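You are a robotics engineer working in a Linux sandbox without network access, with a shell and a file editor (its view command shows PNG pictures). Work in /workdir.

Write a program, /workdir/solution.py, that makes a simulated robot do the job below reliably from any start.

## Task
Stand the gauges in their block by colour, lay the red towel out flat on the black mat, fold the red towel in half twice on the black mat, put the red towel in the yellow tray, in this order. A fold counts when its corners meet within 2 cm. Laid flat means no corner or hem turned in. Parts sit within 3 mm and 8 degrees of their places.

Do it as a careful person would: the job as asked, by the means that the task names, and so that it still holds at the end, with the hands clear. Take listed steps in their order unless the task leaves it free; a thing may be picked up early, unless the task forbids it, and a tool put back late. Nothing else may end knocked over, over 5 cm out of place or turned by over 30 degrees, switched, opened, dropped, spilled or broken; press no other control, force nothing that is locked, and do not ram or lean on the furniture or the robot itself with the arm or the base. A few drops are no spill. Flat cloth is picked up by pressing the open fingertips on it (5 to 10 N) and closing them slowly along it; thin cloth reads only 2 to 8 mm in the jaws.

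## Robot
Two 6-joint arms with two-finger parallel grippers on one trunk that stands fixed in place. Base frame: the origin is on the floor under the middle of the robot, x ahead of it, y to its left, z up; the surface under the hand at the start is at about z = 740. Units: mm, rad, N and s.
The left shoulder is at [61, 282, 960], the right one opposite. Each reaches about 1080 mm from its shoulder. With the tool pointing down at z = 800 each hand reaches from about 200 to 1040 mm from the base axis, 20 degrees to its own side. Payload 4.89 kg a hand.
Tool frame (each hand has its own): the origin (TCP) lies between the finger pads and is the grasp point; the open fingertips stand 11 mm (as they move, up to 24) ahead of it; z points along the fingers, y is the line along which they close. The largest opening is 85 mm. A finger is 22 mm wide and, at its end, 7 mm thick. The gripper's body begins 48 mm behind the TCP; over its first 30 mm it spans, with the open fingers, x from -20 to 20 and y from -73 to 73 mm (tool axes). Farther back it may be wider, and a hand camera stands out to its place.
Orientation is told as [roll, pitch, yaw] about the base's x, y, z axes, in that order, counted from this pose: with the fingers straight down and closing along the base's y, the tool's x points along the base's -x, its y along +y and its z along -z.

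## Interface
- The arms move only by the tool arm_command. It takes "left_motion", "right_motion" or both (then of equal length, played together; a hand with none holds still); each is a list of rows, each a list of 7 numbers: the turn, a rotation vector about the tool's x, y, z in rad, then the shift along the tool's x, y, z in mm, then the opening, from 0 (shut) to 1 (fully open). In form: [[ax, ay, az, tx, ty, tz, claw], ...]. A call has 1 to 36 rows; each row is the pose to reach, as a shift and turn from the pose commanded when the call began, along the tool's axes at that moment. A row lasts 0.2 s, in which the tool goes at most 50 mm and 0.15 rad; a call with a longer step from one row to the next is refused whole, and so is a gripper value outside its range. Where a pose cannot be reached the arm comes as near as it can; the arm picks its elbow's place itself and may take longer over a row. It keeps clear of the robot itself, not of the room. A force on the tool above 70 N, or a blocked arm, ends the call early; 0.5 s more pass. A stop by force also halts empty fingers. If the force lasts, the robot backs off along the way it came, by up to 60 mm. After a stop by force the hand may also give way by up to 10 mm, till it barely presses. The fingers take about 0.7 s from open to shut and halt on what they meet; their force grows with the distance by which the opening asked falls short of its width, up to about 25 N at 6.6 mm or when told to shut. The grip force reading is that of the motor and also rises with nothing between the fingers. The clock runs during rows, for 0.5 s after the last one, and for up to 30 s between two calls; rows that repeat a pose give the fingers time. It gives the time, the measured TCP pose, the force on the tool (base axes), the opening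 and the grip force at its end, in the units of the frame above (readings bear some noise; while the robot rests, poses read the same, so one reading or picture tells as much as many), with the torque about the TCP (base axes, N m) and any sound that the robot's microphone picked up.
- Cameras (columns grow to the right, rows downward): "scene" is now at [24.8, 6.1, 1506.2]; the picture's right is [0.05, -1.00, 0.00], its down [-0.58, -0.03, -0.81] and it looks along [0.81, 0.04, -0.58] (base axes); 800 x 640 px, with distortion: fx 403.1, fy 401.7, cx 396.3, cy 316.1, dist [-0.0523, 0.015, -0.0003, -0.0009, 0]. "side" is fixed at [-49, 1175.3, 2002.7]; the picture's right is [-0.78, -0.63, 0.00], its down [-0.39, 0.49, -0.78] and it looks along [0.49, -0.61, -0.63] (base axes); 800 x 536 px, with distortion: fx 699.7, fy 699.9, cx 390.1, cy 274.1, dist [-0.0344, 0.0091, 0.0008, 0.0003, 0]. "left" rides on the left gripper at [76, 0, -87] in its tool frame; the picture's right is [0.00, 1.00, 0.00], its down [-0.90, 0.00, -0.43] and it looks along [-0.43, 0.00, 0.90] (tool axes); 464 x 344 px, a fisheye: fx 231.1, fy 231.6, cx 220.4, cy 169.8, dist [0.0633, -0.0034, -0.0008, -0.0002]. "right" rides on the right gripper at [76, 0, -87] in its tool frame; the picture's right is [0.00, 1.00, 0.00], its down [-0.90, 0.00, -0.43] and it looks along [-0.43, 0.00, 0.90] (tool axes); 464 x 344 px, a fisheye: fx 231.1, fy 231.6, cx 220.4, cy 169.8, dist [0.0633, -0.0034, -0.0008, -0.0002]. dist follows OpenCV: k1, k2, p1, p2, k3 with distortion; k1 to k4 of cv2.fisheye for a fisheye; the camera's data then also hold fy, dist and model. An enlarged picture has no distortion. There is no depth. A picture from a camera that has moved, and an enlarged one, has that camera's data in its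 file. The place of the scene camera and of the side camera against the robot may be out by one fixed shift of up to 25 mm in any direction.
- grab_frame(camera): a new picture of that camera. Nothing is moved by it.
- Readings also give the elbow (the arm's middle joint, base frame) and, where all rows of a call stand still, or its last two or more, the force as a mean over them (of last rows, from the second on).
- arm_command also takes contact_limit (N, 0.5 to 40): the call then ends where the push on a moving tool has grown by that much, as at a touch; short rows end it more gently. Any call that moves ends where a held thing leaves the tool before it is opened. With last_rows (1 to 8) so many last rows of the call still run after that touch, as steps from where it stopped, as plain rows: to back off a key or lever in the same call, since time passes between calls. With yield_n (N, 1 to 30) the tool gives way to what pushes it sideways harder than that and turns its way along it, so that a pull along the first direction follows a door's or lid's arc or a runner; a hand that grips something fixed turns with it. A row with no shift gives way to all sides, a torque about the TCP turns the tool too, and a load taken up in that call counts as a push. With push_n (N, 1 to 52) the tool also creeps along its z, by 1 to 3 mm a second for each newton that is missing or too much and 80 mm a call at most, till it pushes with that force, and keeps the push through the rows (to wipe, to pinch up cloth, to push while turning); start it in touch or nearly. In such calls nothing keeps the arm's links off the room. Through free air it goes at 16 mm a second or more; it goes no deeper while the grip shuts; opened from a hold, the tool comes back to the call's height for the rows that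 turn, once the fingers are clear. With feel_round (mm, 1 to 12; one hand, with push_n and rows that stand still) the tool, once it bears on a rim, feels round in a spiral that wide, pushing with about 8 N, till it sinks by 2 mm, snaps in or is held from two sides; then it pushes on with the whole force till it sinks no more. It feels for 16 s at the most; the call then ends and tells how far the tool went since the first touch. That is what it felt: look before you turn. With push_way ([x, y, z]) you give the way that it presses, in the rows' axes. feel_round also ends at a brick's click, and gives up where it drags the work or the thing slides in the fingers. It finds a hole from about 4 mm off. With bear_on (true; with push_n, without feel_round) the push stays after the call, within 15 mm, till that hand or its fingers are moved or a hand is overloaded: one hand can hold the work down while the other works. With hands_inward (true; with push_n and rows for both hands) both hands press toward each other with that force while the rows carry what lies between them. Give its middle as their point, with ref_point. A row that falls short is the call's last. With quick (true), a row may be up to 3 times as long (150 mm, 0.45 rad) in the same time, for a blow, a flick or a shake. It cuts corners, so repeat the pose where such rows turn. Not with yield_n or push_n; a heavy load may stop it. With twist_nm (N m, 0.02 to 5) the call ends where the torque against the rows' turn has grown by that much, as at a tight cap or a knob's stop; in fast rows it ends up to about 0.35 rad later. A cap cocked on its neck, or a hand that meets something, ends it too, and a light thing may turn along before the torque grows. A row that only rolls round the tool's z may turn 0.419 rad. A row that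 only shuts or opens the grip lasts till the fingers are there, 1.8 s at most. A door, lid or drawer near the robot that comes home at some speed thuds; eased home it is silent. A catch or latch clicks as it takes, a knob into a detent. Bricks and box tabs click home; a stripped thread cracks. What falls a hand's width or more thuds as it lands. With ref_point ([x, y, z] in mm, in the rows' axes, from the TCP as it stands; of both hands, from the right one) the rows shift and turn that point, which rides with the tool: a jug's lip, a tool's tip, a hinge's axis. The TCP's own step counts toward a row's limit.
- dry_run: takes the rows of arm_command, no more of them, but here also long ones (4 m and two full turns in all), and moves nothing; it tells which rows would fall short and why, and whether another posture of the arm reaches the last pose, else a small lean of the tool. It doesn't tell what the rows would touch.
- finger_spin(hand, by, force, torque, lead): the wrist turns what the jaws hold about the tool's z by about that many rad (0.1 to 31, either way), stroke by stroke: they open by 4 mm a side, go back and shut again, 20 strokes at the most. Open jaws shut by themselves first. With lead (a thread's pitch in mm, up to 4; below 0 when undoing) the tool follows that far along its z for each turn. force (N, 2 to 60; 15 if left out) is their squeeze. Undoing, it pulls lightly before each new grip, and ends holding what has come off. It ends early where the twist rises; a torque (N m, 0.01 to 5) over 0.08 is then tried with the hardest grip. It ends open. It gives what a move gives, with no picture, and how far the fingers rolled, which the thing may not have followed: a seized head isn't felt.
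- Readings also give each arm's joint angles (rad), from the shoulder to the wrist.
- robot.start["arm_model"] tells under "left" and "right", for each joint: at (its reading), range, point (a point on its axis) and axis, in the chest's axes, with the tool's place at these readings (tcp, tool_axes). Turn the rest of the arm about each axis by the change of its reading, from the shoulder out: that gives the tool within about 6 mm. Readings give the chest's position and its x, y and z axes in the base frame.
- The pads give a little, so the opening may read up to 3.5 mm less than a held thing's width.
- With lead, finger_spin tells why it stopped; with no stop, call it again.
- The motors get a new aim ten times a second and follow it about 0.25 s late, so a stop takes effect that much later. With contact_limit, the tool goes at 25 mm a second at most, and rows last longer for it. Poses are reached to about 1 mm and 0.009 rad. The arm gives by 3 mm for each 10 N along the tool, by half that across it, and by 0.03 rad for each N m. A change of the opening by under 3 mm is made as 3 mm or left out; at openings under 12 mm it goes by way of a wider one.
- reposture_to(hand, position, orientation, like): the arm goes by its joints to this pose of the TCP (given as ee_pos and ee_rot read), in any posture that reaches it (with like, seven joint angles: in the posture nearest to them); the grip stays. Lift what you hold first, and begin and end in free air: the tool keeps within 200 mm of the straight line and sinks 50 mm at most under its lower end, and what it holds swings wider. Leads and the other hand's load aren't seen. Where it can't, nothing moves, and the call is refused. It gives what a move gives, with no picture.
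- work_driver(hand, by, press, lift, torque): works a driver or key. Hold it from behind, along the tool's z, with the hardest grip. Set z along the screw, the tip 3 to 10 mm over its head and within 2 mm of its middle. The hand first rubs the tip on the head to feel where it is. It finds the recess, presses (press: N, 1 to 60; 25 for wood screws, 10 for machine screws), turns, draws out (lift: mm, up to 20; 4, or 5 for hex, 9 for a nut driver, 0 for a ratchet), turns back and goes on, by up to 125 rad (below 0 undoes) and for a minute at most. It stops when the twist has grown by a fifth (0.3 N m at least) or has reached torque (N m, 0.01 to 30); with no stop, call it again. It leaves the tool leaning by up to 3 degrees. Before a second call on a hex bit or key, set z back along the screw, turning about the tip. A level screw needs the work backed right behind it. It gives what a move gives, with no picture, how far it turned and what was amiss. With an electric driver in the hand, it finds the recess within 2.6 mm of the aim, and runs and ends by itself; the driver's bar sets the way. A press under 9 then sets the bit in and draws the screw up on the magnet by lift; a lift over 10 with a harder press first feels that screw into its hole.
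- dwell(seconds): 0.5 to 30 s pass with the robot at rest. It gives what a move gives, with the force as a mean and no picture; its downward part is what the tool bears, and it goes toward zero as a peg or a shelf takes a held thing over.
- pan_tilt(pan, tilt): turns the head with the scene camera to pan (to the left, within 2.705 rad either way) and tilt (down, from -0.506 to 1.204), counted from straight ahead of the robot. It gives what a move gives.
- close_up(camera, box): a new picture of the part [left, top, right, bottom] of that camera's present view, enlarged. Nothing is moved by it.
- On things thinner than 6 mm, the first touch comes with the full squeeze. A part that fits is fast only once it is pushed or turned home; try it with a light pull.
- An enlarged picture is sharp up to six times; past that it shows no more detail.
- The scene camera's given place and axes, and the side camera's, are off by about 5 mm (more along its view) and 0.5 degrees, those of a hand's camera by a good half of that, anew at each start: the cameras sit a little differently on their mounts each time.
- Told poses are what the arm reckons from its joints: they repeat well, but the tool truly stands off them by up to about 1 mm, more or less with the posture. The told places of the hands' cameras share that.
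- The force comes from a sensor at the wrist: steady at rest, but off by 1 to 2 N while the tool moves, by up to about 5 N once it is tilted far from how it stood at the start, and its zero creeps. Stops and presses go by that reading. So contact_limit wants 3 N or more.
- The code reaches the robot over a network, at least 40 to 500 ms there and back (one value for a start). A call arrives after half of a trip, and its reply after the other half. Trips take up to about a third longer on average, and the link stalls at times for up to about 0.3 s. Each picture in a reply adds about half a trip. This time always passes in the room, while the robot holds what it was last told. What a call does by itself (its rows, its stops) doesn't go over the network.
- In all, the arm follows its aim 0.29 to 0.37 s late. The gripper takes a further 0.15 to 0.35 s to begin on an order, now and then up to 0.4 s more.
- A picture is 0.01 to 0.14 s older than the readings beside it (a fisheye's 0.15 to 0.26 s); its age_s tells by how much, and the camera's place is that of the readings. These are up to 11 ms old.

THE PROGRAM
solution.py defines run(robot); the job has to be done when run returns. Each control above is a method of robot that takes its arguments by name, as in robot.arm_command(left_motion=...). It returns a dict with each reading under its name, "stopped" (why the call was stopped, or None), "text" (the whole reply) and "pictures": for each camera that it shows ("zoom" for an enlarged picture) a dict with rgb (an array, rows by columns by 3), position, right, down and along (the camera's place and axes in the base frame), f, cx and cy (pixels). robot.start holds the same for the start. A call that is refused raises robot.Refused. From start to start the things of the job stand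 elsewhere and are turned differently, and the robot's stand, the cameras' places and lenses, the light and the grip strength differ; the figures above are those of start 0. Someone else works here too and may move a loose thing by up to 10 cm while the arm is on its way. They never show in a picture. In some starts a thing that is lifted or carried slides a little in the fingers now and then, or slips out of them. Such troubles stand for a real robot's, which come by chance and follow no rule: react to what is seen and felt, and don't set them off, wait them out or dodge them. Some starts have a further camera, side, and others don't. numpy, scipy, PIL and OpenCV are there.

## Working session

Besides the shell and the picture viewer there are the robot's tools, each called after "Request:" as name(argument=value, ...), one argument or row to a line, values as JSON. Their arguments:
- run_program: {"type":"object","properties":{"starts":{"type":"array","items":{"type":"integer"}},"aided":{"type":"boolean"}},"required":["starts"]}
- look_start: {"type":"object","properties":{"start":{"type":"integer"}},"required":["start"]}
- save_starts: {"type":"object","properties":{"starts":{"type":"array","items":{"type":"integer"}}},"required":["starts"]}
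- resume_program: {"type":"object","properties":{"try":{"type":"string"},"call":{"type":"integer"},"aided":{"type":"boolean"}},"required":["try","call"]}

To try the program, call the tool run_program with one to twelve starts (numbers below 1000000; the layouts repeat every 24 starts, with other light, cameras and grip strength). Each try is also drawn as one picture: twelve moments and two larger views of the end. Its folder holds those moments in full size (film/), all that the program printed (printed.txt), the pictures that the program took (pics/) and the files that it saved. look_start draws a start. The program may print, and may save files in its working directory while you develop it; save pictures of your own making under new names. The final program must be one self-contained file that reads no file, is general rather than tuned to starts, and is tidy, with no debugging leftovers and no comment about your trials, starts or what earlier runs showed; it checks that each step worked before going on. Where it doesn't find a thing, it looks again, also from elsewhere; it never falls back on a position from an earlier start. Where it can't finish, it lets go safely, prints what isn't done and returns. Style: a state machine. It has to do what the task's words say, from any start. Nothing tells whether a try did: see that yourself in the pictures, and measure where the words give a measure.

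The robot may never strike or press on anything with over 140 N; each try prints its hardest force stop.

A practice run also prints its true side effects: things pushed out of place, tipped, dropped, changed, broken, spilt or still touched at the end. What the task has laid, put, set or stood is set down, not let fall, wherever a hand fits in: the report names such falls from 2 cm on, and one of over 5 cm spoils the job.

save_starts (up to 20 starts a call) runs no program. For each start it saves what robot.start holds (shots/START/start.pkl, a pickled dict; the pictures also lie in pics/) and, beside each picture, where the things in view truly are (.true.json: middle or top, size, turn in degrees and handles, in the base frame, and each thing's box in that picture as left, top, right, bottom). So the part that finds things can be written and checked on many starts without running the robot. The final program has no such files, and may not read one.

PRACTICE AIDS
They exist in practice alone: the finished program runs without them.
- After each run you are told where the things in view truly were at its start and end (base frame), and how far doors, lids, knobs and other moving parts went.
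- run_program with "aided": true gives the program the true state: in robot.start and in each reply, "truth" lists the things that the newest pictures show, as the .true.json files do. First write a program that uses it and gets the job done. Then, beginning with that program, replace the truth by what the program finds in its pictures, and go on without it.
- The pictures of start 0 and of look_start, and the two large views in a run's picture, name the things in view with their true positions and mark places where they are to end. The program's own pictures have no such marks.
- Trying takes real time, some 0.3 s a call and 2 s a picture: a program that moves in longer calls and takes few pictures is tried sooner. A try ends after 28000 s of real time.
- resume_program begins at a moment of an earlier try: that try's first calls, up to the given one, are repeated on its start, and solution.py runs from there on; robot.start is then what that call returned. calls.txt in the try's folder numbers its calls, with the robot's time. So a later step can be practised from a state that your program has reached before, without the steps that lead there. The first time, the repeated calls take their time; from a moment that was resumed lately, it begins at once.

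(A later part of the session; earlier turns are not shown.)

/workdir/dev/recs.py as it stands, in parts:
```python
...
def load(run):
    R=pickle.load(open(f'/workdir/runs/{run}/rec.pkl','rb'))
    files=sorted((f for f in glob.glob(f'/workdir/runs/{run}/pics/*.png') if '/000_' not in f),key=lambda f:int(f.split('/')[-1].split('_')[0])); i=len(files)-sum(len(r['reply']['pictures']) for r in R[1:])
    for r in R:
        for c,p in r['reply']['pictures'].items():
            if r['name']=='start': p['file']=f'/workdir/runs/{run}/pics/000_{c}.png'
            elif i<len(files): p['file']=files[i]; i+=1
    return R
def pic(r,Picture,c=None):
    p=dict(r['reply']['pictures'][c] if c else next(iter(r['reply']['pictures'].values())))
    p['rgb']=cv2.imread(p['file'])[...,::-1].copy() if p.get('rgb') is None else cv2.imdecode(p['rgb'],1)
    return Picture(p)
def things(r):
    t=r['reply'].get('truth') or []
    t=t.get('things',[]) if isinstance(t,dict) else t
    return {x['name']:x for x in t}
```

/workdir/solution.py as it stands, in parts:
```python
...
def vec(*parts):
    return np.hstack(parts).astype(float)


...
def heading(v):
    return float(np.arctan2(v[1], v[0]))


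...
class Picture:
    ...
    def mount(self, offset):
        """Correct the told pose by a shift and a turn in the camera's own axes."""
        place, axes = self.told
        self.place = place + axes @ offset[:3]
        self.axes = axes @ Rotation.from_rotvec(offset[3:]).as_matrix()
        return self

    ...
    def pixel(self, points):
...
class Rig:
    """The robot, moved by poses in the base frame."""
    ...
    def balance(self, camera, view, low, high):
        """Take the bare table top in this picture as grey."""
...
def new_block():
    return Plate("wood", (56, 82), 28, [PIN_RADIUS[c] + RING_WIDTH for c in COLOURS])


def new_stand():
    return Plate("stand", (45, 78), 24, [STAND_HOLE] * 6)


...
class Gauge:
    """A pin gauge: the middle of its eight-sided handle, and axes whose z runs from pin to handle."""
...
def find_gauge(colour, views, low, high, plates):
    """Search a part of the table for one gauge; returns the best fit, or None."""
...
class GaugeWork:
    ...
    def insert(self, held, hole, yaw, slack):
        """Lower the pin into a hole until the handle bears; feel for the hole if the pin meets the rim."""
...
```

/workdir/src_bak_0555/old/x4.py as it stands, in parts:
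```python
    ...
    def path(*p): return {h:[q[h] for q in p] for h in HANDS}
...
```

```bash
cd /workdir; cat src/20_gauge_vision.py
```

```text
# ---------------------------------------------------------------- seeing the gauge set

PIN_RADIUS = {"red": 2.5, "orange": 3.0, "yellow": 4.0, "green": 5.0, "blue": 6.0, "black": 7.0}
COLOURS = tuple(PIN_RADIUS)
PIN_LENGTH = 20.0
HANDLE_HALF = 20.0
HANDLE_RADIUS = 10.5
HANDLE_FLAT = 9.7
TIP = HANDLE_HALF + PIN_LENGTH
HOLE_GRID = np.array([[x, y, 0.0] for x in (27, -27) for y in (50, 0, -50)])
RING_WIDTH = 4.5
STAND_HOLE = 8.0
UNTILTED = (0.03, 0.03, 1e6, 1e8, 1e8, 8)


class Plate:
    """The gauge block or the drip stand: a box with six holes in its top."""

    def __init__(self, name, half, height, radii):
        self.name, self.half, self.radii = name, np.array(half, float), np.array(radii, float)
        self.top, self.yaw = vec(0, 0, TABLE + height), 0.0

    def holes(self):
        return self.top + HOLE_GRID @ turn(UP, self.yaw).T

    def distance(self, points):
        """Distance of points from the box, below zero inside it."""
        local = (points - self.top) @ turn(UP, self.yaw)
        over = np.concatenate([abs(local[..., :2]) - self.half, local[..., 2:]], -1)
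        return norm(np.maximum(over, 0)) + np.minimum(over.max(-1), 0)

    def search(self, views, low, high, yaws):
        """Slide the outline over the pictures; returns how well the best place fits."""
        step, span = 1.5, 69
        grid = level_grid(np.array(low) - span * step, np.array(high) + span * step, step, self.top[2])
        seen = sum(v.shows(grid) for v in views)
        fit = sum(v.read(v.likeness(self.name), grid) for v in views) / np.maximum(seen, 1)
        fit = np.where(seen > 0, fit - 0.5, 0).astype(np.float32)
        patch = level_grid([-span * step] * 2, [(span + 0.5) * step] * 2, step, 0)
        best = -np.inf
        for yaw in yaws:
            local = patch @ turn(UP, yaw)
            edge = (abs(local[..., :2]) - self.half).max(-1)
            hole = (norm(local[..., None, :] - HOLE_GRID) - self.radii).min(-1)
            shape = np.where(hole < 0, -3.0, np.where(edge < 0, 1.0, -1.0 * (edge < 8))).astype(np.float32)
            scores = cv2.matchTemplate(fit, shape, cv2.TM_CCORR) / (0.5 * abs(shape).sum())
            i, j = np.unravel_index(scores.argmax(), scores.shape)
            if scores[i, j] > best:
                best, self.top, self.yaw = scores[i, j], grid[i + span, j + span].copy(), yaw
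        return best


def new_block():
    return Plate("wood", (56, 82), 28, [PIN_RADIUS[c] + RING_WIDTH for c in COLOURS])


def new_stand():
    return Plate("stand", (45, 78), 24, [STAND_HOLE] * 6)


def find_circle(view, image, centre, radius, reach=3.5):
    """The middle of a level disc that is bright in the image, or None if it is hidden."""
    spokes = np.array([way(a) for a in np.arange(40) * np.pi / 20])
    centre, wanted = centre.copy(), radius
    for span in (reach, 2.0, 1.2):
        offsets, strength = find_edges(view, image, centre + spokes * radius, spokes, span)
        slopes = np.c_[spokes[:, :2], np.ones(40)]
        change, trust = solve_robustly(slopes, offsets, strength, span / 4, [0.01, 0.01, 0.5])
        centre[:2] += change[:2]
        radius += change[2]
    whole = np.mean((trust > 0.5 * strength) & (strength > 0.12)) > 0.8
    return centre if whole and abs(radius - wanted) < 1.2 else None


def find_rings(view, block):
    """The pixels of the block's coloured rings, by their number."""
    rings = {}
    for i, (colour, hole) in enumerate(zip(COLOURS, block.holes())):
        centre = find_circle(view, view.likeness(colour), hole, block.radii[i])
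        if centre is not None:
            rings[i] = view.pixel(centre)
    return rings


def calibrate(views, block):
    """Fit the block's pose and the hand camera's true seat to the rings seen from several sides."""
    sightings = []
    for view in views:
        rough = new_block()
        rough.search([view], block.top[:2] - 15, block.top[:2] + 15, [block.yaw])
        sightings.append(find_rings(view, rough))
    if sum(len(rings) >= 4 for rings in sightings) < 3:
        raise Retry("the rings on the gauge block are not in clear view")
    height = block.top[2]

    def misses(x):
        block.top, block.yaw = x[:3].copy(), x[3]
        parts = [x[4:7] / 40, x[7:] * 12, [(x[2] - height) / 1.5]]
        for view, rings in zip(views, sightings):
            view.mount(x[4:])
            for i, pixel in rings.items():
                parts.append(np.cross(block.holes()[i] - view.place, view.ray(pixel)))
        return np.hstack(parts)

    for _ in range(2):
        fit = optimize.least_squares(misses, vec(block.top, block.yaw, np.zeros(6)), loss="soft_l1",
                                     f_scale=0.4, x_scale=[1, 1, 1, 0.01, 1, 1, 1, 0.01, 0.01, 0.01])
        spread = np.sqrt(np.mean(misses(fit.x)[7:] ** 2))
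        sightings = [find_rings(view, block) for view in views]
    if spread > 1.0:
        raise Retry("the views of the gauge block do not agree")
    return fit.x[4:], spread


def refine_stand(views, stand):
    """Fit the drip stand to its open holes; returns their numbers."""
    for reach in (4.5, 2.5):
        found = [(i, find_circle(v, v.likeness("black"), hole, STAND_HOLE, reach))
                 for v in views for i, hole in enumerate(stand.holes())]
        found = [(i, centre) for i, centre in found if centre is not None]
        if not found:
            return set()
        arms = (stand.holes() - stand.top)[[i for i, _ in found]]
        misses = np.array([centre for _, centre in found]) - stand.top - arms
        slopes = np.array([row for a in arms for row in ([1, 0, -a[1]], [0, 1, a[0]])])
        change, _ = solve_robustly(slopes, misses[:, :2].ravel(), np.ones(len(slopes)), 1.0, [0.01, 0.01, 50])
        stand.top[:2] += change[:2]
        stand.yaw += change[2]
    return {i for i, _ in found}


class Gauge:
    """A pin gauge: the middle of its eight-sided handle, and axes whose z runs from pin to handle."""

    CORNERS = np.array([way((k + 0.5) * np.pi / 4) * HANDLE_RADIUS + UP * z
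                        for z in (-HANDLE_HALF, HANDLE_HALF) for k in range(8)])

    def __init__(self, colour, centre, axis, roll=0.0):
        self.colour, self.centre, self.score = colour, np.array(centre, float), 0.0
        self.axes = turn(UP, heading(axis)) @ turn([0, 1, 0], np.arccos(axis[2])) @ turn(UP, roll)

    @property
    def axis(self):
        return self.axes[:, 2]

    @property
    def tilt(self):
        return float(np.arccos(np.clip(self.axis[2], -1, 1)))

    def distance(self, points):
        """Distance of points from the handle and the pin."""
        local = (points - self.centre) @ self.axes
        out, along = norm(local[..., :2]), local[..., 2]
        parts = [np.stack([out - radius, abs(along - middle) - half], -1) for radius, middle, half in (
            (HANDLE_RADIUS, 0, HANDLE_HALF), (PIN_RADIUS[self.colour], -TIP + PIN_LENGTH / 2, PIN_LENGTH / 2))]
        return np.min([norm(np.maximum(p, 0)) + np.minimum(p.max(-1), 0) for p in parts], axis=0)

    def outline(self, view):
        """Points on the handle's outline as the camera sees it, and their outward normals."""
        corners = self.centre + self.CORNERS @ self.axes.T
        hull = corners[cv2.convexHull(view.pixel(corners).astype(np.float32), returnPoints=False)[:, 0]]
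        ends = np.roll(hull, -1, axis=0)
        normals = unit(np.cross(hull - view.place, ends - hull))
        normals *= np.sign(np.sum(normals * (hull - self.centre), axis=1, keepdims=True))
        sight = unit(self.centre - view.place)
        counts = np.maximum(1, norm(np.cross(ends - hull, sight)) / 2.2).astype(int)
        side = np.repeat(np.arange(len(hull)), counts)
        share = np.hstack([(np.arange(n) + 0.5) / n for n in counts])[:, None]
        return hull[side] * (1 - share) + ends[side] * share, normals[side]

    def fit(self, views, reaches, damping=(0.03, 0.03, 0.03, 8, 8, 8)):
        """Draw the outline onto the edges of its colour, and score the result."""
        for reach in reaches:
            slopes, misses, weights = [], [], []
            for view in views:
                points, normals = self.outline(view)
                offsets, strength = find_edges(view, view.likeness(self.colour), points, normals, reach)
                slopes.append(np.c_[normals, np.cross(points - self.centre, normals)])
                misses.append(offsets)
                weights.append(np.minimum(strength, 0.4))
            change, _ = solve_robustly(np.vstack(slopes), np.hstack(misses), np.hstack(weights),
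                                       reach / 2.5, damping)
            self.centre = self.centre + change[:3]
            self.axes = Rotation.from_rotvec(change[3:]).as_matrix() @ self.axes
        self.score = float(np.mean([self.match(view) for view in views]))
        return self

    def match(self, view):
        """From 0 to 1: how much of the outline is an edge with the right colour inside."""
        image = view.likeness(self.colour)
        points, normals = self.outline(view)
        inner = view.read(image, points - normals * 1.3)
        outer = view.read(image, points + normals * 1.3, 1.0)
        core = view.read(image, self.centre + (points - self.centre) * np.array([0.2, 0.6])[:, None, None])
        return np.mean(ramp(inner - outer, 0.03, 0.3)) * np.mean(ramp(core, 0.2, 0.5))

    def pin_evidence(self, views, end):
        """How clearly a steel pin shows at one end (+1 or -1) of the handle."""
        radius, total = PIN_RADIUS[self.colour], 0.0
        for view in views:
            across = unit(np.cross(self.axis, self.centre - view.place))
            along = self.centre + np.outer(np.linspace(TIP - 14, TIP - 3, 12), self.axis * end)
            grid = along[:, None] + np.outer(np.linspace(-radius - 1.5, radius + 1.5, 25), across)
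            shade = np.median(view.read(np.log(view.rgb.min(2) + 8.0).astype(np.float32), grid, 4.0), axis=0)
            total += abs(np.diff(shade)).sum() - abs(shade[0] - shade[-1])
        return total

    def settle(self, views, plates):
        """Decide which end bears the pin."""
        if abs(self.axis[2]) > 0.35:
            flip = self.axis[2] < 0
            if self.centre[2] < TABLE + HANDLE_HALF + 5 and abs(self.axis[2]) > 0.9:
                flip = not flip
        else:
            room = [min(p.distance(self.centre + self.axis * end * (TIP - 2)) for p in plates) for end in (1, -1)]
            if min(room) < -1 < max(room):
                flip = room[0] > room[1]
            else:
                flip = self.pin_evidence(views, 1) > self.pin_evidence(views, -1)
        if flip:
            self.axes = self.axes * [1, -1, -1]
        return self

    def sharpen(self, views):
        """The best fit from several rolls of the handle about its axis."""
        tries = [Gauge(self.colour, self.centre, self.axis, roll).fit(views, (3, 2, 1.5, 1.5))
                 for roll in np.arange(4) * np.pi / 16]
        return max(tries, key=lambda g: g.score)

    def supported(self, plates):
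        """Whether the gauge touches the table or a plate, without reaching into one."""
        points = self.centre + np.vstack([self.CORNERS, self.CORNERS * [1, 1, 0]]) @ self.axes.T
        gaps = [points[:, 2] - TABLE] + [plate.distance(points) for plate in plates]
        return -4 < np.min(gaps) and min(np.min(gaps), self.centre[2] - self.axis[2] * TIP - TABLE - 4) < 5

    def rest(self, views, plates):
        """A gauge that stands or lies has a known tilt and height: fit only what is left."""
        under = [p.top[2] for p in plates if p.distance(vec(self.centre[:2], TABLE)) < 0]
        floor = under[0] if under else TABLE
        if self.tilt < 0.25:
            axis, height = UP, floor + (HANDLE_HALF if under else TIP)
            rolls = np.arange(4) * np.pi / 16
        elif abs(self.tilt - np.pi / 2) < 0.3:
            axis, height = way(heading(self.axis)), floor + HANDLE_FLAT + 0.3
            rolls = [0.0]
        else:
            return self
        if abs(self.centre[2] - height) > 8:
            return self
        tries = [Gauge(self.colour, vec(self.centre[:2], height), axis, roll)
                 .fit(views, (4, 3, 2, 1.5, 1.5), UNTILTED) for roll in rolls]
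        return max(tries, key=lambda g: g.score)


def find_gauge(colour, views, low, high, plates):
    """Search a part of the table for one gauge; returns the best fit, or None."""
    step = 3.0
    levels = np.stack([level_grid(low, high, step, TABLE + z) for z in (10, 22, 34, 44, 56, 68)])
    shown = np.array([view.shows(levels) for view in views])
    layers = np.array([view.read(view.likeness(colour), levels) for view in views])
    solid = np.where(shown, layers, 1).min(0) * (shown.sum(0) >= 2)
    for plate in plates:
        solid[plate.distance(levels) < 4] = 0
    lumps = ndimage.gaussian_filter(solid, (0.6, 2, 2), mode="nearest")
    if colour == "black":
        lumps -= 0.9 * ndimage.grey_opening(lumps, size=(1, 17, 17))
    axes = [UP] + [way(a) for a in np.arange(6) * np.pi / 6]
    axes += [unit(way(a) + UP) for a in np.arange(8) * np.pi / 4]
    fits, first = [], lumps.max()
    for _ in range(6):
        peak = np.unravel_index(lumps.argmax(), lumps.shape)
        if lumps[peak] < max(0.12, 0.35 * first) or any(g.score > 0.8 for g in fits):
            break
        seed = levels[peak]
        lumps[norm(levels - seed) < 25] = 0
        near = [view for view in views if view.shows(seed, 5)]
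        tries = [Gauge(colour, seed, axis).fit(near, (10, 8, 6, 4, 3)) for axis in axes]
        best = max(tries, key=lambda g: g.score).sharpen(near).settle(near, plates).rest(near, plates)
        lying = [Gauge(colour, vec(seed[:2], TABLE + HANDLE_FLAT + 0.3), axis).fit(near, (10, 8, 6, 4), UNTILTED)
                 for axis in axes[1:7]]
        lying = max(lying, key=lambda g: g.score).settle(near, plates).rest(near, plates)
        fits += [gauge for gauge in (best, lying) if gauge.supported(plates)]
    best = max(fits, key=lambda g: g.score - 0.15 * (0.1 < g.tilt < 1.5), default=None)
    return best if best and best.score > 0.35 else None
```

```bash
cd /workdir; cat src/30_gauge_work.py; ls; ls dev
```

```text
# ---------------------------------------------------------------- working with the gauges

class Grasp:
    """A way to take a gauge: the tool's pose and opening, and how the gauge then sits in the tool."""

    def __init__(self, gauge, place, axes, opening, endwise=False):
        self.place, self.axes, self.opening, self.endwise = place, axes, opening, endwise
        self.colour = gauge.colour
        self.centre = axes.T @ (gauge.centre - place)
        self.axis = axes.T @ gauge.axis
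        self.exit = unit(UP - axes[:, 2]) if gauge.tilt > 0.1 else UP

    def resembles(self, other):
        return norm(self.place - other.place) < 3.5 and norm(turn_between(self.axes, other.axes)) < 0.12

    def upright_at(self, tip, yaw):
        """The tool's pose that holds the gauge upright with the end of its pin at tip."""
        axes = tool(yaw, np.arctan2(-self.axis[0], -self.axis[2]))
        return tip + UP * TIP - axes @ self.centre, axes


class GaugeWork:
    """Brings the six gauges into the block with the left hand."""

    hand = "left"

    def __init__(self, rig):
        self.rig = rig
        self.block, self.stand = new_block(), None
        self.gauges = {}
        self.attempts = dict.fromkeys(COLOURS, 0)
        self.blocked = []

    @property
    def plates(self):
        return [self.block] + [self.stand] * (self.stand is not None)

    def hole(self, colour):
        return self.block.holes()[COLOURS.index(colour)]

    def seated(self, colour):
        gauge = self.gauges.get(colour)
        if gauge is None or gauge.tilt > 0.14:
            return False
        off = gauge.centre - UP * HANDLE_HALF - self.hole(colour)
        return norm(off[:2]) < 4 and abs(off[2]) < 3

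    # -- looking

    def view(self, target, half, distance, yaw=0.0, slant=0.0):
        """A close picture of a box around the target; the camera slants as the arm's reach needs."""
        for slant in slant + np.arange(8) * 0.1:
            place, axes = viewpoint(target, distance, yaw, slant)
            if spare_reach(self.hand, place, axes) > 8:
                break
        self.rig.travel(self.hand, place, axes, FULL_OPEN, height=min(890.0, max(place[2], 860.0)), settle=2)
        return self.rig.zoom(self.hand, box_around(target, half))

    def overview(self, shift=0.0):
        middle = vec(self.block.top[0] - 135, self.block.top[1] + 20, TABLE + 15)
        views = []
        for side in (-1, 1):
            place, axes = viewpoint(middle + (shift, side * 85, 0), 390, 0.0, 0.12)
            self.rig.travel(self.hand, place, axes, FULL_OPEN, settle=2)
            views.append(self.rig.zoom(self.hand, box_around(middle, np.array([190, 190, 0]))))
        return views, middle[:2] - (215, 220), middle[:2] + (215, 220)

    def find_block(self, scene):
        """Find the block from the head, then measure it and the hand camera from close by."""
        rig, block = self.rig, self.block
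        if block.search([scene], (620, -100), (1000, 700), np.arange(-6, 6) * np.pi / 12) < 0.25:
            raise Retry("the gauge block is not in sight")
        views, low, high = self.overview()
        rig.balance(self.hand, views[0], low, high)
        rig.balance(self.hand, views[1], low, high)
        block.search(views[:1], block.top[:2] - 60, block.top[:2] + 60, np.arange(-18, 18) * np.pi / 36)
        rim = np.array([way(a) for a in np.arange(12) * np.pi / 6])

        def ring_match(yaw):
            block.yaw = yaw
            return sum(views[0].read(views[0].likeness(c), hole + rim * (radius - 1.5)).mean()
                       for c, hole, radius in zip(COLOURS, block.holes(), block.radii))
        block.yaw = max((block.yaw, wrap(block.yaw + np.pi)), key=ring_match)
        close = [self.view(block.top, np.array([48, 72, 0]), 220, yaw, slant)
                 for yaw, slant in ((1.2, 0.3), (0, 0.75), (0, 0.2), (-1.2, 0.3))]
        rig.seat[self.hand], spread = calibrate(views + close, block)
        log('block', block.top, block.yaw * 1000, 'seat', rig.seat[self.hand] * [1, 1, 1, 57, 57, 57], spread)

    def survey(self):
        """Find the stand and the gauges that are not seated; what is missing is looked for from other places."""
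        self.gauges = {c: gauge for c, gauge in self.gauges.items() if self.seated(c)}
        for shift in (0.0, 70.0, -90.0):
            views, low, high = self.overview(shift)
            self.find_stand(views, low + 60, high - 60)
            wide = 90 * (shift != 0)
            for colour in COLOURS:
                if colour not in self.gauges:
                    gauge = find_gauge(colour, views, low - wide, high + wide, self.plates)
                    if gauge:
                        self.gauges[colour] = gauge
                    log('survey', colour, *describe(self.rig, gauge))
            if len(self.gauges) == len(COLOURS):
                break

    def check_block(self):
        """Look at the block from two sides; tells whether every gauge is seen to stand in its hole."""
        views = [self.view(self.block.top + UP * 20, np.array([42, 66, 20]), 250, yaw, 0.35) for yaw in (-0.8, 0.8)]
        for colour in COLOURS:
            if self.seated(colour) and self.gauges[colour].score > 0:
                continue
            self.gauges[colour] = Gauge(colour, self.hole(colour) + UP * HANDLE_HALF, UP).sharpen(views)
            log('check', colour, *describe(self.rig, self.gauges[colour]))
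            if self.gauges[colour].score < 0.35 or not self.seated(colour):
                del self.gauges[colour]
        return len(self.gauges) == len(COLOURS)

    def find_stand(self, views, low, high):
        stand = new_stand()
        fit = stand.search(views, low, high, np.arange(-18, 18) * np.pi / 36)
        self.stand = stand if fit > 0.35 else None
        seen = refine_stand(views, stand) if self.stand else None
        log('stand', fit, stand.top, stand.yaw, seen, truth(None, 'drip stand'))

    def locate(self, colour, views, near):
        gauge = find_gauge(colour, views, near[:2] - 40, near[:2] + 40, self.plates)
        log('locate', colour, *describe(self.rig, gauge))
        if gauge is None:
            raise Retry(f"the {colour} gauge is no longer where it was")
        self.gauges[colour] = gauge
        return gauge

    # -- planning

    def clearance(self, points, ignore=None):
        """How far points stay from the things on the table, and from the card behind the block."""
        low = points[points[:, 2] < TABLE + 110]
        things = self.plates + [g for c, g in self.gauges.items() if c != ignore]
        gaps = [thing.distance(low).min() for thing in things] if len(low) else []
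        return min(gaps + [self.block.top[0] + 125 - points[:, 0].max(), 30.0])

    def room(self, place, axes, opening, exit_way, ignore, load=None):
        """The clearance of the hand at a pose and on its way out; below zero if it cannot be there."""
        away = place + exit_way * 60
        spare = min(spare_reach(self.hand, p, axes) for p in (place, away, vec(away[:2], 890)))
        if spare < 8:
            return spare - 58
        points = hand_points(opening) @ axes.T + place
        if min(points[:, 2].min() - 0.5, arm_posture(self.hand, place, axes)[2][:, 2].min() - 75) < TABLE:
            return -40.0
        if load is not None:
            points = np.vstack([points, load])
        return self.clearance(np.vstack([points + exit_way * d for d in (0, 8, 18, 35)]), ignore)

    def upright_grasps(self, gauge):
        flat = heading(gauge.axes[:, 0])
        for yaw in wrap(flat + np.arange(8) * np.pi / 4):
            for lean in (0.17, 0.0):
                axes = tool(yaw, lean)
                place = gauge.centre - UP * 1.5 - axes[:, 2] * tip_ahead(20)
                place -= way(yaw) * (-10 * np.tan(lean))
                for opening in (40.0, 30.0):
                    yield Grasp(gauge, place, axes, opening), 1.2 * abs(yaw) + 3 * (lean == 0) + (opening < 40)

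    def tilted_grasps(self, gauge):
        """Grasps across the handle from which a turn of the hand brings the gauge upright."""
        for side in (1, -1):
            yaw = wrap(heading(gauge.axis * side))
            for final in np.radians((10, 25, 38, 50, 60, 68)):
                for final in (final, -final):
                    lean = final - side * gauge.tilt
                    if abs(lean) > 0.95 or final * side < -0.2:
                        continue
                    axes = tool(yaw, lean)
                    for along, (opening, cost) in itertools.product((4, 9), ((36.0, 0), (28.0, 1), (24.5, 2.5))):
                        place = self.reach_down(gauge.centre + gauge.axis * along, gauge, axes)
                        yield Grasp(gauge, place, axes, opening), (
                            4 * abs(abs(final) - min(0.87, gauge.tilt / 2)) + cost + (along > 4))

    def reach_down(self, spot, gauge, axes, width=20.0):
        """The tool's place that has the pads at this spot, as deep as the ground lets the fingertips go."""
        under = [p.top[2] for p in self.plates if p.distance(vec(gauge.centre[:2], TABLE)) < 0]
        place = spot - axes[:, 2] * (tip_ahead(width) - 11)
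        lowest = place[2] + axes[2, 2] * tip_ahead(width) - 11 * abs(axes[2, 0])
        return place + UP * max(0.0, (under[0] if under else TABLE) + 2.6 - lowest)

    def shifting_grasps(self, gauge):
        """Grasps from straight above, across or end to end, that serve to lay a gauge down elsewhere."""
        for quarter in range(4):
            axes = tool(wrap(heading(gauge.axis) + quarter * np.pi / 2))
            if quarter % 2 == 0:
                for along, opening in ((0, 36.0), (0, 27.0), (10, 27.0), (-10, 27.0)):
                    place = self.reach_down(gauge.centre + gauge.axis * along, gauge, axes)
                    yield Grasp(gauge, place, axes, opening), abs(along) / 10 + (opening < 36)
            elif abs(gauge.axis[2]) < 0.2:
                for aside in (0, 3, -3, 6, -6):
                    for opening in (74.0, 68.0):
                        spot = gauge.centre - gauge.axis * PIN_LENGTH / 2 + axes[:, 0] * aside
                        place = self.reach_down(spot, gauge, axes, 58.0)
                        yield Grasp(gauge, place, axes, opening, True), 2 + abs(aside) / 4 + (opening < 74) / 2

    def best_grasp(self, gauge, candidates, usable=lambda grasp: True):
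        """The grasp with the most room for the least cost, and its room."""
        rated = []
        for grasp, cost in candidates:
            room = self.room(grasp.place, grasp.axes, grasp.opening, grasp.exit, gauge.colour)
            room -= 4 * sum(grasp.resembles(other) for other in self.blocked)
            rated.append((min(room, 7.0) * 1.5 - cost, room, grasp))
        rated.sort(key=lambda r: -r[0])
        return next(((grasp, room) for _, room, grasp in rated[:12] if usable(grasp)), (None, -50.0))

    def best_yaw(self, grasp, hole):
        """The hand's yaw for standing the held gauge in a hole, and the room that it leaves."""
        handle = hole + UP * (HANDLE_HALF + 1) + Gauge.CORNERS * [1, 1, 0.99]
        best = (-np.inf, 0.0, -50.0)
        for yaw in sorted(np.arange(-7, 8) * np.pi / 8, key=abs):
            if 7.0 - abs(yaw) <= best[0]:
                break
            place, axes = grasp.upright_at(hole - UP * PIN_LENGTH, yaw)
            room = self.room(place, axes, 32.0, UP, grasp.colour, handle + UP * 7)
            best = max(best, (min(room, 7.0) - abs(yaw), yaw, room))
        return best[1:]

    def best_rest(self, grasp):
        """An open hole of the drip stand and a yaw for standing the held gauge there, with the room."""
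        options = []
        for i, hole in enumerate(self.stand.holes() if self.stand else []):
            others = [g.distance(hole + UP * 20) for c, g in self.gauges.items() if c != grasp.colour]
            if min(others, default=99) > 20:
                yaw, room = self.best_yaw(grasp, hole)
                options.append((min(room, 7.0) - abs(yaw) - hole[0] / 100, i, yaw, room))
        return max(options)[1:] if options else (None, 0.0, -50.0)

    def plan(self, gauge):
        """What to do with a gauge next: (kind of move, grasp, room)."""
        if gauge.tilt < 0.1:
            hole = self.hole(gauge.colour)
            grasp, room = self.best_grasp(gauge, self.upright_grasps(gauge),
                                          lambda g: self.best_yaw(g, hole)[1] > 1.5)
            return "seat", grasp, room
        grasp, room = self.best_grasp(gauge, self.tilted_grasps(gauge), lambda g: self.best_rest(g)[2] > 3)
        if room > 2:
            return "raise", grasp, room
        other, other_room = self.best_grasp(gauge, self.shifting_grasps(gauge))
        return ("shift", other, other_room - 3) if other_room > room else ("raise", grasp, room - 3)

    def choose(self):
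        """The gauge to handle next: leaning ones, then standing ones, then lying ones, given room."""
        def rank(gauge):
            kind = 0 if 0.1 < gauge.tilt < 1.2 else 1 if gauge.tilt <= 0.1 else 2
            return self.attempts[gauge.colour] // 4, kind, -self.hole(gauge.colour)[0]
        waiting = sorted((g for c, g in self.gauges.items() if not self.seated(c) and self.attempts[c] < 10),
                         key=rank)
        rooms = []
        for gauge in waiting:
            kind, grasp, room = self.plan(gauge)
            log('choose', gauge.colour, kind, room)
            if room > 2:
                return gauge
            rooms.append(room if grasp else -np.inf)
        return waiting[int(np.argmax(rooms))] if rooms and max(rooms) > -12 else None

    # -- handling

    def holds(self):
        return self.rig.width(self.hand) > 13

    def carry(self, place, axes):
        self.rig.travel(self.hand, place, axes, settle=2)
        if not self.holds():
            raise Retry("the gauge has slipped from the fingers")
        if norm(self.rig.measured(self.hand)[0] - place) > 4:
            self.rig.travel(self.hand, place, axes, settle=2)

    def pick(self, gauge):
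        """Measure the gauge from close by and take it; returns the kind of move and the grasp."""
        rig, hand, colour = self.rig, self.hand, gauge.colour
        self.attempts[colour] += 1
        half = np.array([42, 42, 25])
        kind, grasp, _ = self.plan(gauge)
        yaw = np.clip(split(grasp.axes)[0], -1.6, 1.6) if grasp else 0.0
        views = [self.view(gauge.centre, half, 225, yaw, 0.0)]
        if kind != "seat":
            side = wrap(heading(gauge.axis) + np.pi / 2, np.pi)
            views.append(self.view(gauge.centre, half, 260, side, 0.6))
            gauge = self.locate(colour, views, gauge.centre)
            kind, grasp, _ = self.plan(gauge)
        if grasp is None:
            raise Retry(f"there is no room to take the {colour} gauge")
        rig.travel(hand, grasp.place + grasp.exit * 55, grasp.axes, grasp.opening, settle=3)
        views.append(rig.zoom(hand, box_around(gauge.centre, half * 0.8)))
        before, gauge = gauge, self.locate(colour, views, gauge.centre)
        if norm(gauge.centre - before.centre) > 8 or gauge.match(views[-1]) < 0.25:
            raise Retry(f"the {colour} gauge has moved")
        place = grasp.place + (gauge.centre - before.centre) * [1, 1, kind != "seat" and gauge.tilt < 1.2]
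        if kind == "seat":
            place[2] += gauge.centre[2] - before.centre[2]
        axes = grasp.axes
        place = max((place + axes[:, 1] * aside for aside in (0, 1.3, -1.3)),
                    key=lambda p: min(self.room(p, axes, grasp.opening, grasp.exit, colour), 3.5))
        log('pick', colour, kind, place, np.degrees(split(axes)[0]), np.degrees(norm(split(axes)[1])), grasp.opening)
        rig.trim(hand, place + grasp.exit * (32 if kind == "seat" else 25), axes)
        if rig.go(hand, place, step=5, contact_limit=5)["stopped"]:
            short = (rig.measured(hand)[0] - place) @ grasp.exit
            log('stopped short', short, rig.force(hand))
            rig.go(hand, rig.aim[hand][0] + grasp.exit * (1.5 if short < 4 else 45), step=15)
            if short >= 4:
                self.blocked.append(grasp)
                raise Retry(f"the fingers met something on their way to the {colour} gauge")
        rig.move({hand: [(None, None, w) for w in np.linspace(grasp.opening, 54 if grasp.endwise else 15, 6)[1:]]
                  + [(None, None, 0.0)]}, settle=3)
        held = Grasp(gauge, *rig.measured(hand), grasp.opening, grasp.endwise)
        width = rig.width(hand)
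        log('gripped', width, rig.now['left_grasp_force'], rig.force(hand), held.centre, held.axis)
        if not (54 < width < 63 if grasp.endwise else 15 < width < 23):
            self.release(grasp.opening, grasp.exit)
            raise Retry(f"the fingers did not close on the {colour} gauge")
        held.centre[1] *= grasp.endwise
        del self.gauges[colour]
        rig.go(hand, rig.aim[hand][0] + grasp.exit * 32, step=12)
        return kind, held

    def release(self, opening, exit_way=UP):
        rig, hand = self.rig, self.hand
        rig.squeeze(hand, opening, 4)
        rig.go(hand, rig.aim[hand][0] + exit_way * 45, step=15)

    def insert(self, held, hole, yaw, slack):
        """Lower the pin into a hole until the handle bears; feel for the hole if the pin meets the rim."""
        rig, hand = self.rig, self.hand
        rim, axes = held.upright_at(hole, yaw)
        down = (axes.T @ -UP).tolist()

        def depth():
            return rim[2] - rig.measured(hand)[0][2]

        rig.trim(hand, rim + UP * 4, axes)
        stopped = rig.go(hand, rim - UP * 6, step=1.5, contact_limit=4)["stopped"]
        log('enter', depth(), rig.force(hand), stopped and stopped[:40])
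        if stopped and depth() < 5 and self.holds():
            reply = rig.move({hand: [HOLD] * 3}, push_n=8, feel_round=4 + slack, push_way=down)
            rig.aim[hand] = rig.measured(hand)
            log('felt', depth(), rig.measured(hand)[0] - rim, rig.force(hand), reply['text'][-300:].replace('\n', '|'))
        for limit in (6, 12):
            if 3 < depth() < PIN_LENGTH - 1.5 and self.holds():
                rig.go(hand, vec(rig.aim[hand][0][:2], rim[2] - PIN_LENGTH - 4), step=3, contact_limit=limit)
                log('down', depth(), rig.force(hand))
        return depth()

    def seat(self, held):
        rig, hand, colour = self.rig, self.hand, held.colour
        hole = self.hole(colour)
        yaw, _ = self.best_yaw(held, hole)
        self.carry(*held.upright_at(hole + UP * 16, yaw))
        view = rig.zoom(hand, box_around(hole + UP * 22, np.array([28, 28, 30])))
        i = COLOURS.index(colour)
        ring = find_circle(view, view.likeness(colour), hole, self.block.radii[i])
        log('ring', None if ring is None else ring - hole, 'truth', *describe(rig, None, colour))
        if ring is not None:
            hole = ring
        depth = self.insert(held, hole, yaw, 0)
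        self.finish(held, hole, depth)

    def finish(self, held, hole, depth):
        """Let go of a gauge that is in its hole; lay down one that is not."""
        if not self.holds():
            raise Retry("the gauge has slipped from the fingers")
        if depth < 9:
            self.rig.go(self.hand, self.rig.aim[self.hand][0] + UP * 25, step=10)
            self.shift(held)
            raise Retry(f"the {held.colour} gauge did not go into its hole")
        self.release(32.0)
        self.gauges[held.colour] = Gauge(held.colour, hole + UP * HANDLE_HALF, UP)
        log('placed', *describe(self.rig, self.gauges[held.colour]))

    def raise_up(self, held):
        i, yaw, _ = self.best_rest(held)
        if i is None:
            return self.seat(held)
        hole = self.stand.holes()[i]
        self.carry(*held.upright_at(hole + UP * 16, yaw))
        self.finish(held, hole, self.insert(held, hole, yaw, 2))

    def shift(self, held):
        """Lay or stand the held gauge on a free part of the table, as it sits in the fingers."""
        rig, hand = self.rig, self.hand
        spots = level_grid(self.block.top[:2] - (265, 90), self.block.top[:2] + (-225, 130), 15, TABLE + 10)
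        ring = np.array([way(a) * r for a in np.arange(8) * np.pi / 4 for r in (20, 45)])
        spot = max(spots.reshape(-1, 3), key=lambda s: self.clearance(s + ring) - norm(s - spots.mean((0, 1))) / 50)
        if held.endwise:
            axes = tool()
        elif abs(held.axis[2]) > 0.8:
            axes = held.upright_at(spot, 0.0)[1]
        else:
            axes = tool(np.pi / 2, np.arctan2(held.axis[2] * np.sign(held.axis[0]), abs(held.axis[0])))
        axis = axes @ held.axis
        centre = vec(spot[:2], TABLE + max(HANDLE_FLAT, TIP * abs(axis[2])))
        place = centre - axes @ held.centre
        self.carry(place + UP * 14, axes)
        rig.go(hand, place - UP * 8, step=2.5, contact_limit=3.5)
        rig.go(hand, rig.aim[hand][0] + UP * 0.8)
        self.release(76.0 if held.endwise else 36.0)
        self.gauges[held.colour] = Gauge(held.colour, centre, axis)

    def handle(self, gauge):
        kind, held = self.pick(gauge)
        {"seat": self.seat, "raise": self.raise_up, "shift": self.shift}[kind](held)
__pycache__
dev
pics
runs
shots
solution.py
src
src_bak_0115
src_bak_0555
src_bak_2045
src_bak_2200
start0
b1.py
b2.py
b3.py
brief.py
build.sh
c1.py
calls.py
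cat.py
dog.py
e1.py
ed.py
f2.py
f3.py
f4.py
f5.py
f6.py
f7.py
f8.py
fl.py
flat.py
g1.py
g2.py
geo.py
h1.py
h2.py
h3.py
h4.py
k1.py
lays.pkl
lg.sh
m0.png
m1.png
m1.py
m2.py
m3.py
once.py
once2.py
p1.py
pc.py
pg.py
pk.py
pm.py
pq.py
pt.py
q1.py
q2.py
r1.py
r2.py
recs.py
seq.py
sl.py
strip.py
t1.py
tl.sh
truths.txt
u1.py
v.png
z.sh
```

```bash
cd /workdir; ls runs | tail -14; grep -h "check " runs/04[3-6]_*/log.txt | awk '{for(i=1;i<=NF;i++) if($i=="score") print $5, $(i+1)}' | sort -k2 -n | head -30; grep -n -i "green\|STATE\|RETRY" runs/046_*85*/log.txt | head -90 | cut -c1-200; cat dev/recs.py
```

```text
045_start82
045_start93
046_start79
046_start81
046_start83
046_start84
046_start85
046_start86
046_start87
046_start88
046_start89
046_start90
046_start91
046_start92
black 0.05
black 0.05
black 0.05
black 0.06
black 0.06
green 0.55
black 0.66
black 0.66
black 0.68
black 0.69
black 0.69
black 0.69
black 0.70
black 0.70
black 0.70
green 0.70
black 0.71
black 0.71
black 0.71
black 0.71
green 0.71
green 0.71
green 0.71
green 0.71
black 0.72
black 0.72
black 0.72
black 0.72
black 0.72
black 0.72
1:[0 t=0.0 w=0] STATE find_places
5:[23 t=None w=65] STATE survey_gauges
10:[27 t=None w=79] survey green [870.52,443.93,780.  ] tilt 0.00 head -120.00 score 1.00 | true [-0.48,-0.07,-0.  ] 0
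13:[27 t=None w=79] STATE move_gauge
22:[44 t=78.5 w=142] STATE move_gauge
31:[61 t=108.5 w=200] STATE move_gauge
32:[61 t=108.5 w=200] choose green seat 16.58
33:[65 t=None w=212] locate green [870.56,444.33,780.  ] tilt 0.00 head 160.75 score 1.00 | true [-0.44, 0.33,-0.  ] 0
34:[65 t=None w=212] pick green seat [868.21,443.99,802.35] 8.37 9.74 40.00
36:[71 t=126.0 w=232] RETRY the gauge has slipped from the fingers 
37:[75 t=135.7 w=248] STATE survey_gauges
40:[79 t=None w=259] survey green None
44:[83 t=None w=272] survey green None
46:[87 t=None w=284] survey green None
47:[87 t=None w=284] STATE move_gauge
56:[104 t=200.5 w=376] STATE move_gauge
66:[123 t=244.8 w=457] STATE move_gauge
75:[140 t=275.9 w=515] STATE move_gauge
84:[158 t=316.9 w=588] STATE move_gauge
93:[175 t=365.1 w=683] STATE move_gauge
94:[175 t=365.1 w=683] STATE check_gauges
98:[179 t=None w=695] check green [894.03,370.15,788.17] tilt 0.78 head -76.03 score 0.55 | true [  0.99,-15.72,  0.17] 90
101:[179 t=None w=696] STATE find_towel
103:[183 t=None w=708] STATE judge_towel
105:[183 t=None w=708] STATE open_towel
119:[214 t=504.2 w=1233] STATE lay_towel
125:[233 t=None w=1423] STATE judge_towel
127:[233 t=None w=1423] STATE open_towel
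130:[238 t=578.4 w=1478] STATE lay_towel
133:[248 t=None w=1560] STATE judge_towel
136:[248 t=None w=1560] STATE smooth_towel
140:[254 t=None w=1594] STATE judge_towel
143:[254 t=None w=1594] STATE smooth_towel
147:[260 t=None w=1629] STATE judge_towel
149:[260 t=None w=1629] STATE fold_once
154:[269 t=None w=1768] STATE fold_again
161:[280 t=None w=1905] STATE judge_packet
163:[280 t=None w=1905] STATE stow_towel
167:[285 t=740.3 w=1999] RETRY the fingers did not catch the towel 
168:[288 t=746.4 w=2018] STATE find_packet
171:[293 t=None w=2031] STATE judge_packet
173:[293 t=None w=2031] STATE stow_towel
180:[306 t=None w=2147] STATE check_tray
import pickle,glob,sys,cv2,numpy as np
def load(run):
    R=pickle.load(open(f'/workdir/runs/{run}/rec.pkl','rb'))
    files=sorted((f for f in glob.glob(f'/workdir/runs/{run}/pics/*.png') if '/000_' not in f),key=lambda f:int(f.split('/')[-1].split('_')[0])); i=len(files)-sum(len(r['reply']['pictures']) for r in R[1:])
    for r in R:
        for c,p in r['reply']['pictures'].items():
            if r['name']=='start': p['file']=f'/workdir/runs/{run}/pics/000_{c}.png'
            elif i<len(files): p['file']=files[i]; i+=1
    return R
def pic(r,Picture,c=None):
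    p=dict(r['reply']['pictures'][c] if c else next(iter(r['reply']['pictures'].values())))
    p['rgb']=cv2.imread(p['file'])[...,::-1].copy() if p.get('rgb') is None else cv2.imdecode(p['rgb'],1)
    return Picture(p)
def things(r):
    t=r['reply'].get('truth') or []
    t=t.get('things',[]) if isinstance(t,dict) else t
    return {x['name']:x for x in t}
```

```bash
cd /workdir; sed -n 2,4p runs/046_start85/log.txt | cut -c1-250; sed -n 34,47p runs/046_start85/log.txt | cut -c1-250; cat > dev/gb.py <<'E'
import sys; sys.path.insert(0,'dev'); sys.path.insert(0,'.')
from recs import *
import solution as S
S.log=lambda *a:None
R=load('046_start85')
for r in R[60:90]: print(r['n'],r['name'],list(r['reply']['pictures']), things(r).get('green pin gauge'))
E
python3 dev/gb.py | cut -c1-330 | sed -n 8,22p
```

```text
[15 t=None w=40] block [920.04,320.14,768.01] -4.05 seat [2.23,0.22,0.98,0.17,0.33,0.14] 0.09
[21 t=None w=58] mat [848.,-14.,742.] [848.,-18.,742.] {'name': 'black mat', 'top': [850.0, -20.0, 742.0], 'size': [440.0, 440.0], 'yaw': -90.0} edge 599.00
[23 t=None w=65] tray [1039.39,-400.56] [273.52,254.18] 6.91 True [1049.0, -409.0, 744.0]
[65 t=None w=212] pick green seat [868.21,443.99,802.35] 8.37 9.74 40.00
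[69 t=122.5 w=225] gripped 20.90 21.60 [-0.7, 0.1, 0.1] [ 1.59,-0.39,22.65] [-0.17, 0.  ,-0.99]
[71 t=126.0 w=232] RETRY the gauge has slipped from the fingers 
[75 t=135.7 w=248] STATE survey_gauges
[79 t=None w=258] stand 0.8709007 [779.36,320.25,764.  ] -0.01 {0, 1, 2, 3, 4, 5} None
[79 t=None w=258] survey red [661.08,318.81,750.  ] tilt 90.00 head 109.86 score 1.00 | true [-0.52, 0.41, 0.  ] 90
[79 t=None w=259] survey green None
[79 t=None w=259] survey blue [688.72,385.89,750.  ] tilt 90.00 head -176.79 score 1.00 | true [-0.3 , 1.45,-1.  ] 90
[79 t=None w=259] survey black [849.48,347.8 ,780.  ] tilt 0.00 head -165.51 score 0.88 | true [-1.52, 0.8 ,-0.  ] 0
[83 t=None w=271] stand 0.8544207 [779.9 ,320.53,764.  ] -0.00 {0, 1, 2, 3, 4, 5} None
[83 t=None w=272] survey green None
[87 t=None w=283] stand 0.873697 [779.28,319.71,764.  ] 0.00 {0, 1, 3, 4, 5} None
[87 t=None w=284] survey green None
[87 t=None w=284] STATE move_gauge
67 arm_command [] {'name': 'green pin gauge', 'centre': [871.0, 444.0, 770.0], 'size': [21.0, 21.0, 60.0], 'yaw': 13.0, 'tilt': 0, 'foot_top_z': [740.0, 800.0]}
68 arm_command [] {'name': 'green pin gauge', 'centre': [871.0, 444.0, 770.0], 'size': [21.0, 21.0, 60.0], 'yaw': 13.0, 'tilt': 0, 'foot_top_z': [740.0, 800.0]}
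69 arm_command [] {'name': 'green pin gauge', 'centre': [871.0, 445.0, 770.0], 'size': [21.0, 21.0, 60.0], 'yaw': 13.0, 'tilt': 0, 'foot_top_z': [740.0, 800.0]}
70 arm_command [] {'name': 'green pin gauge', 'centre': [871.0, 445.0, 802.0], 'size': [21.0, 21.0, 60.0], 'yaw': 13.0, 'tilt': 0, 'foot_top_z': [771.0, 832.0]}
71 arm_command [] {'name': 'green pin gauge', 'centre': [894.0, 375.0, 779.0], 'size': [21.0, 21.0, 60.0], 'yaw': 21.0, 'tilt': 89, 'foot_top_z': [765.0, 793.0]}
72 arm_command [] {'name': 'green pin gauge', 'centre': [894.0, 375.0, 779.0], 'size': [21.0, 21.0, 60.0], 'yaw': 21.0, 'tilt': 90, 'foot_top_z': [765.0, 792.0]}
73 arm_command [] {'name': 'green pin gauge', 'centre': [894.0, 375.0, 778.0], 'size': [21.0, 21.0, 60.0], 'yaw': 21.0, 'tilt': 90, 'foot_top_z': [764.0, 792.0]}
74 arm_command [] {'name': 'green pin gauge', 'centre': [893.0, 386.0, 778.0], 'size': [21.0, 21.0, 60.0], 'yaw': 20.0, 'tilt': 90, 'foot_top_z': [764.0, 793.0]}
75 arm_command [] {'name': 'green pin gauge', 'centre': [893.0, 386.0, 778.0], 'size': [21.0, 21.0, 60.0], 'yaw': 20.0, 'tilt': 90, 'foot_top_z': [764.0, 793.0]}
76 arm_command [] {'name': 'green pin gauge', 'centre': [893.0, 386.0, 778.0], 'size': [21.0, 21.0, 60.0], 'yaw': 20.0, 'tilt': 90, 'foot_top_z': [764.0, 793.0]}
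77 close_up ['zoom'] {'name': 'green pin gauge', 'centre': [893.0, 386.0, 778.0], 'size': [21.0, 21.0, 60.0], 'yaw': 20.0, 'tilt': 90, 'foot_top_z': [764.0, 793.0]}
78 arm_command [] {'name': 'green pin gauge', 'centre': [893.0, 386.0, 778.0], 'size': [21.0, 21.0, 60.0], 'yaw': 20.0, 'tilt': 90, 'foot_top_z': [764.0, 793.0]}
79 close_up ['zoom'] {'name': 'green pin gauge', 'centre': [893.0, 386.0, 778.0], 'size': [21.0, 21.0, 60.0], 'yaw': 20.0, 'tilt': 90, 'foot_top_z': [764.0, 793.0]}
80 arm_command [] {'name': 'green pin gauge', 'centre': [893.0, 386.0, 778.0], 'size': [21.0, 21.0, 60.0], 'yaw': 20.0, 'tilt': 90, 'foot_top_z': [764.0, 793.0]}
81 close_up ['zoom'] {'name': 'green pin gauge', 'centre': [893.0, 386.0, 778.0], 'size': [21.0, 21.0, 60.0], 'yaw': 20.0, 'tilt': 90, 'foot_top_z': [764.0, 793.0]}
```

```bash
cd /workdir; cat > dev/gb.py <<'E'
import sys; sys.path.insert(0,'dev'); sys.path.insert(0,'.')
from recs import *
import solution as S
from solution import *
S.log=lambda *a:None
R=load('046_start85')
seat=np.array([2.23,0.22,0.98,0.17/57,0.33/57,0.14/57])
def V(n):
    v=pic(R[n],Picture).mount(seat); return v
views=[V(77),V(79)]
rig=Rig.__new__(Rig); rig.white={'left':np.full(3,140.)}
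mid=np.array([785,340]); low,high=mid-(215,220),mid+(215,220)
for v in views: rig.balance('left',v,low,high)
block=new_block(); block.top=vec(920.04,320.14,768.01); block.yaw=-0.004
stand=new_stand(); stand.top=vec(779.36,320.25,764.)
ims=[]
for v in views+[V(177),V(179)]:
    p=v.pixel(vec(893,386,778)).astype(int); h=110
    im=np.pad(v.rgb,((h,h),(h,h),(0,0)))[p[1]:p[1]+2*h,p[0]:p[0]+2*h]; ims.append(cv2.resize(im,(400,400)))
cv2.imwrite('dev/v.png',np.hstack(ims)[...,::-1])
sup=Gauge.supported
def s2(self,plates):
    r=sup(self,plates); print(self.centre.round(1),np.degrees(self.tilt).round(),np.degrees(heading(self.axis)).round(),round(self.score,2),r); return r
Gauge.supported=s2
g=find_gauge('green',views,low,high,[block,stand]); print(g and (g.centre,g.score))
E
python3 dev/gb.py
```

```text
[895.6 376.4 777.9] 60.0 123.0 0.9 False
[905.9 386.5 750. ] 90.0 -80.0 0.47 False
[895.7 376.5 777.9] 60.0 124.0 0.9 False
[903.4 385.  750. ] 90.0 -72.0 0.36 False
None
```

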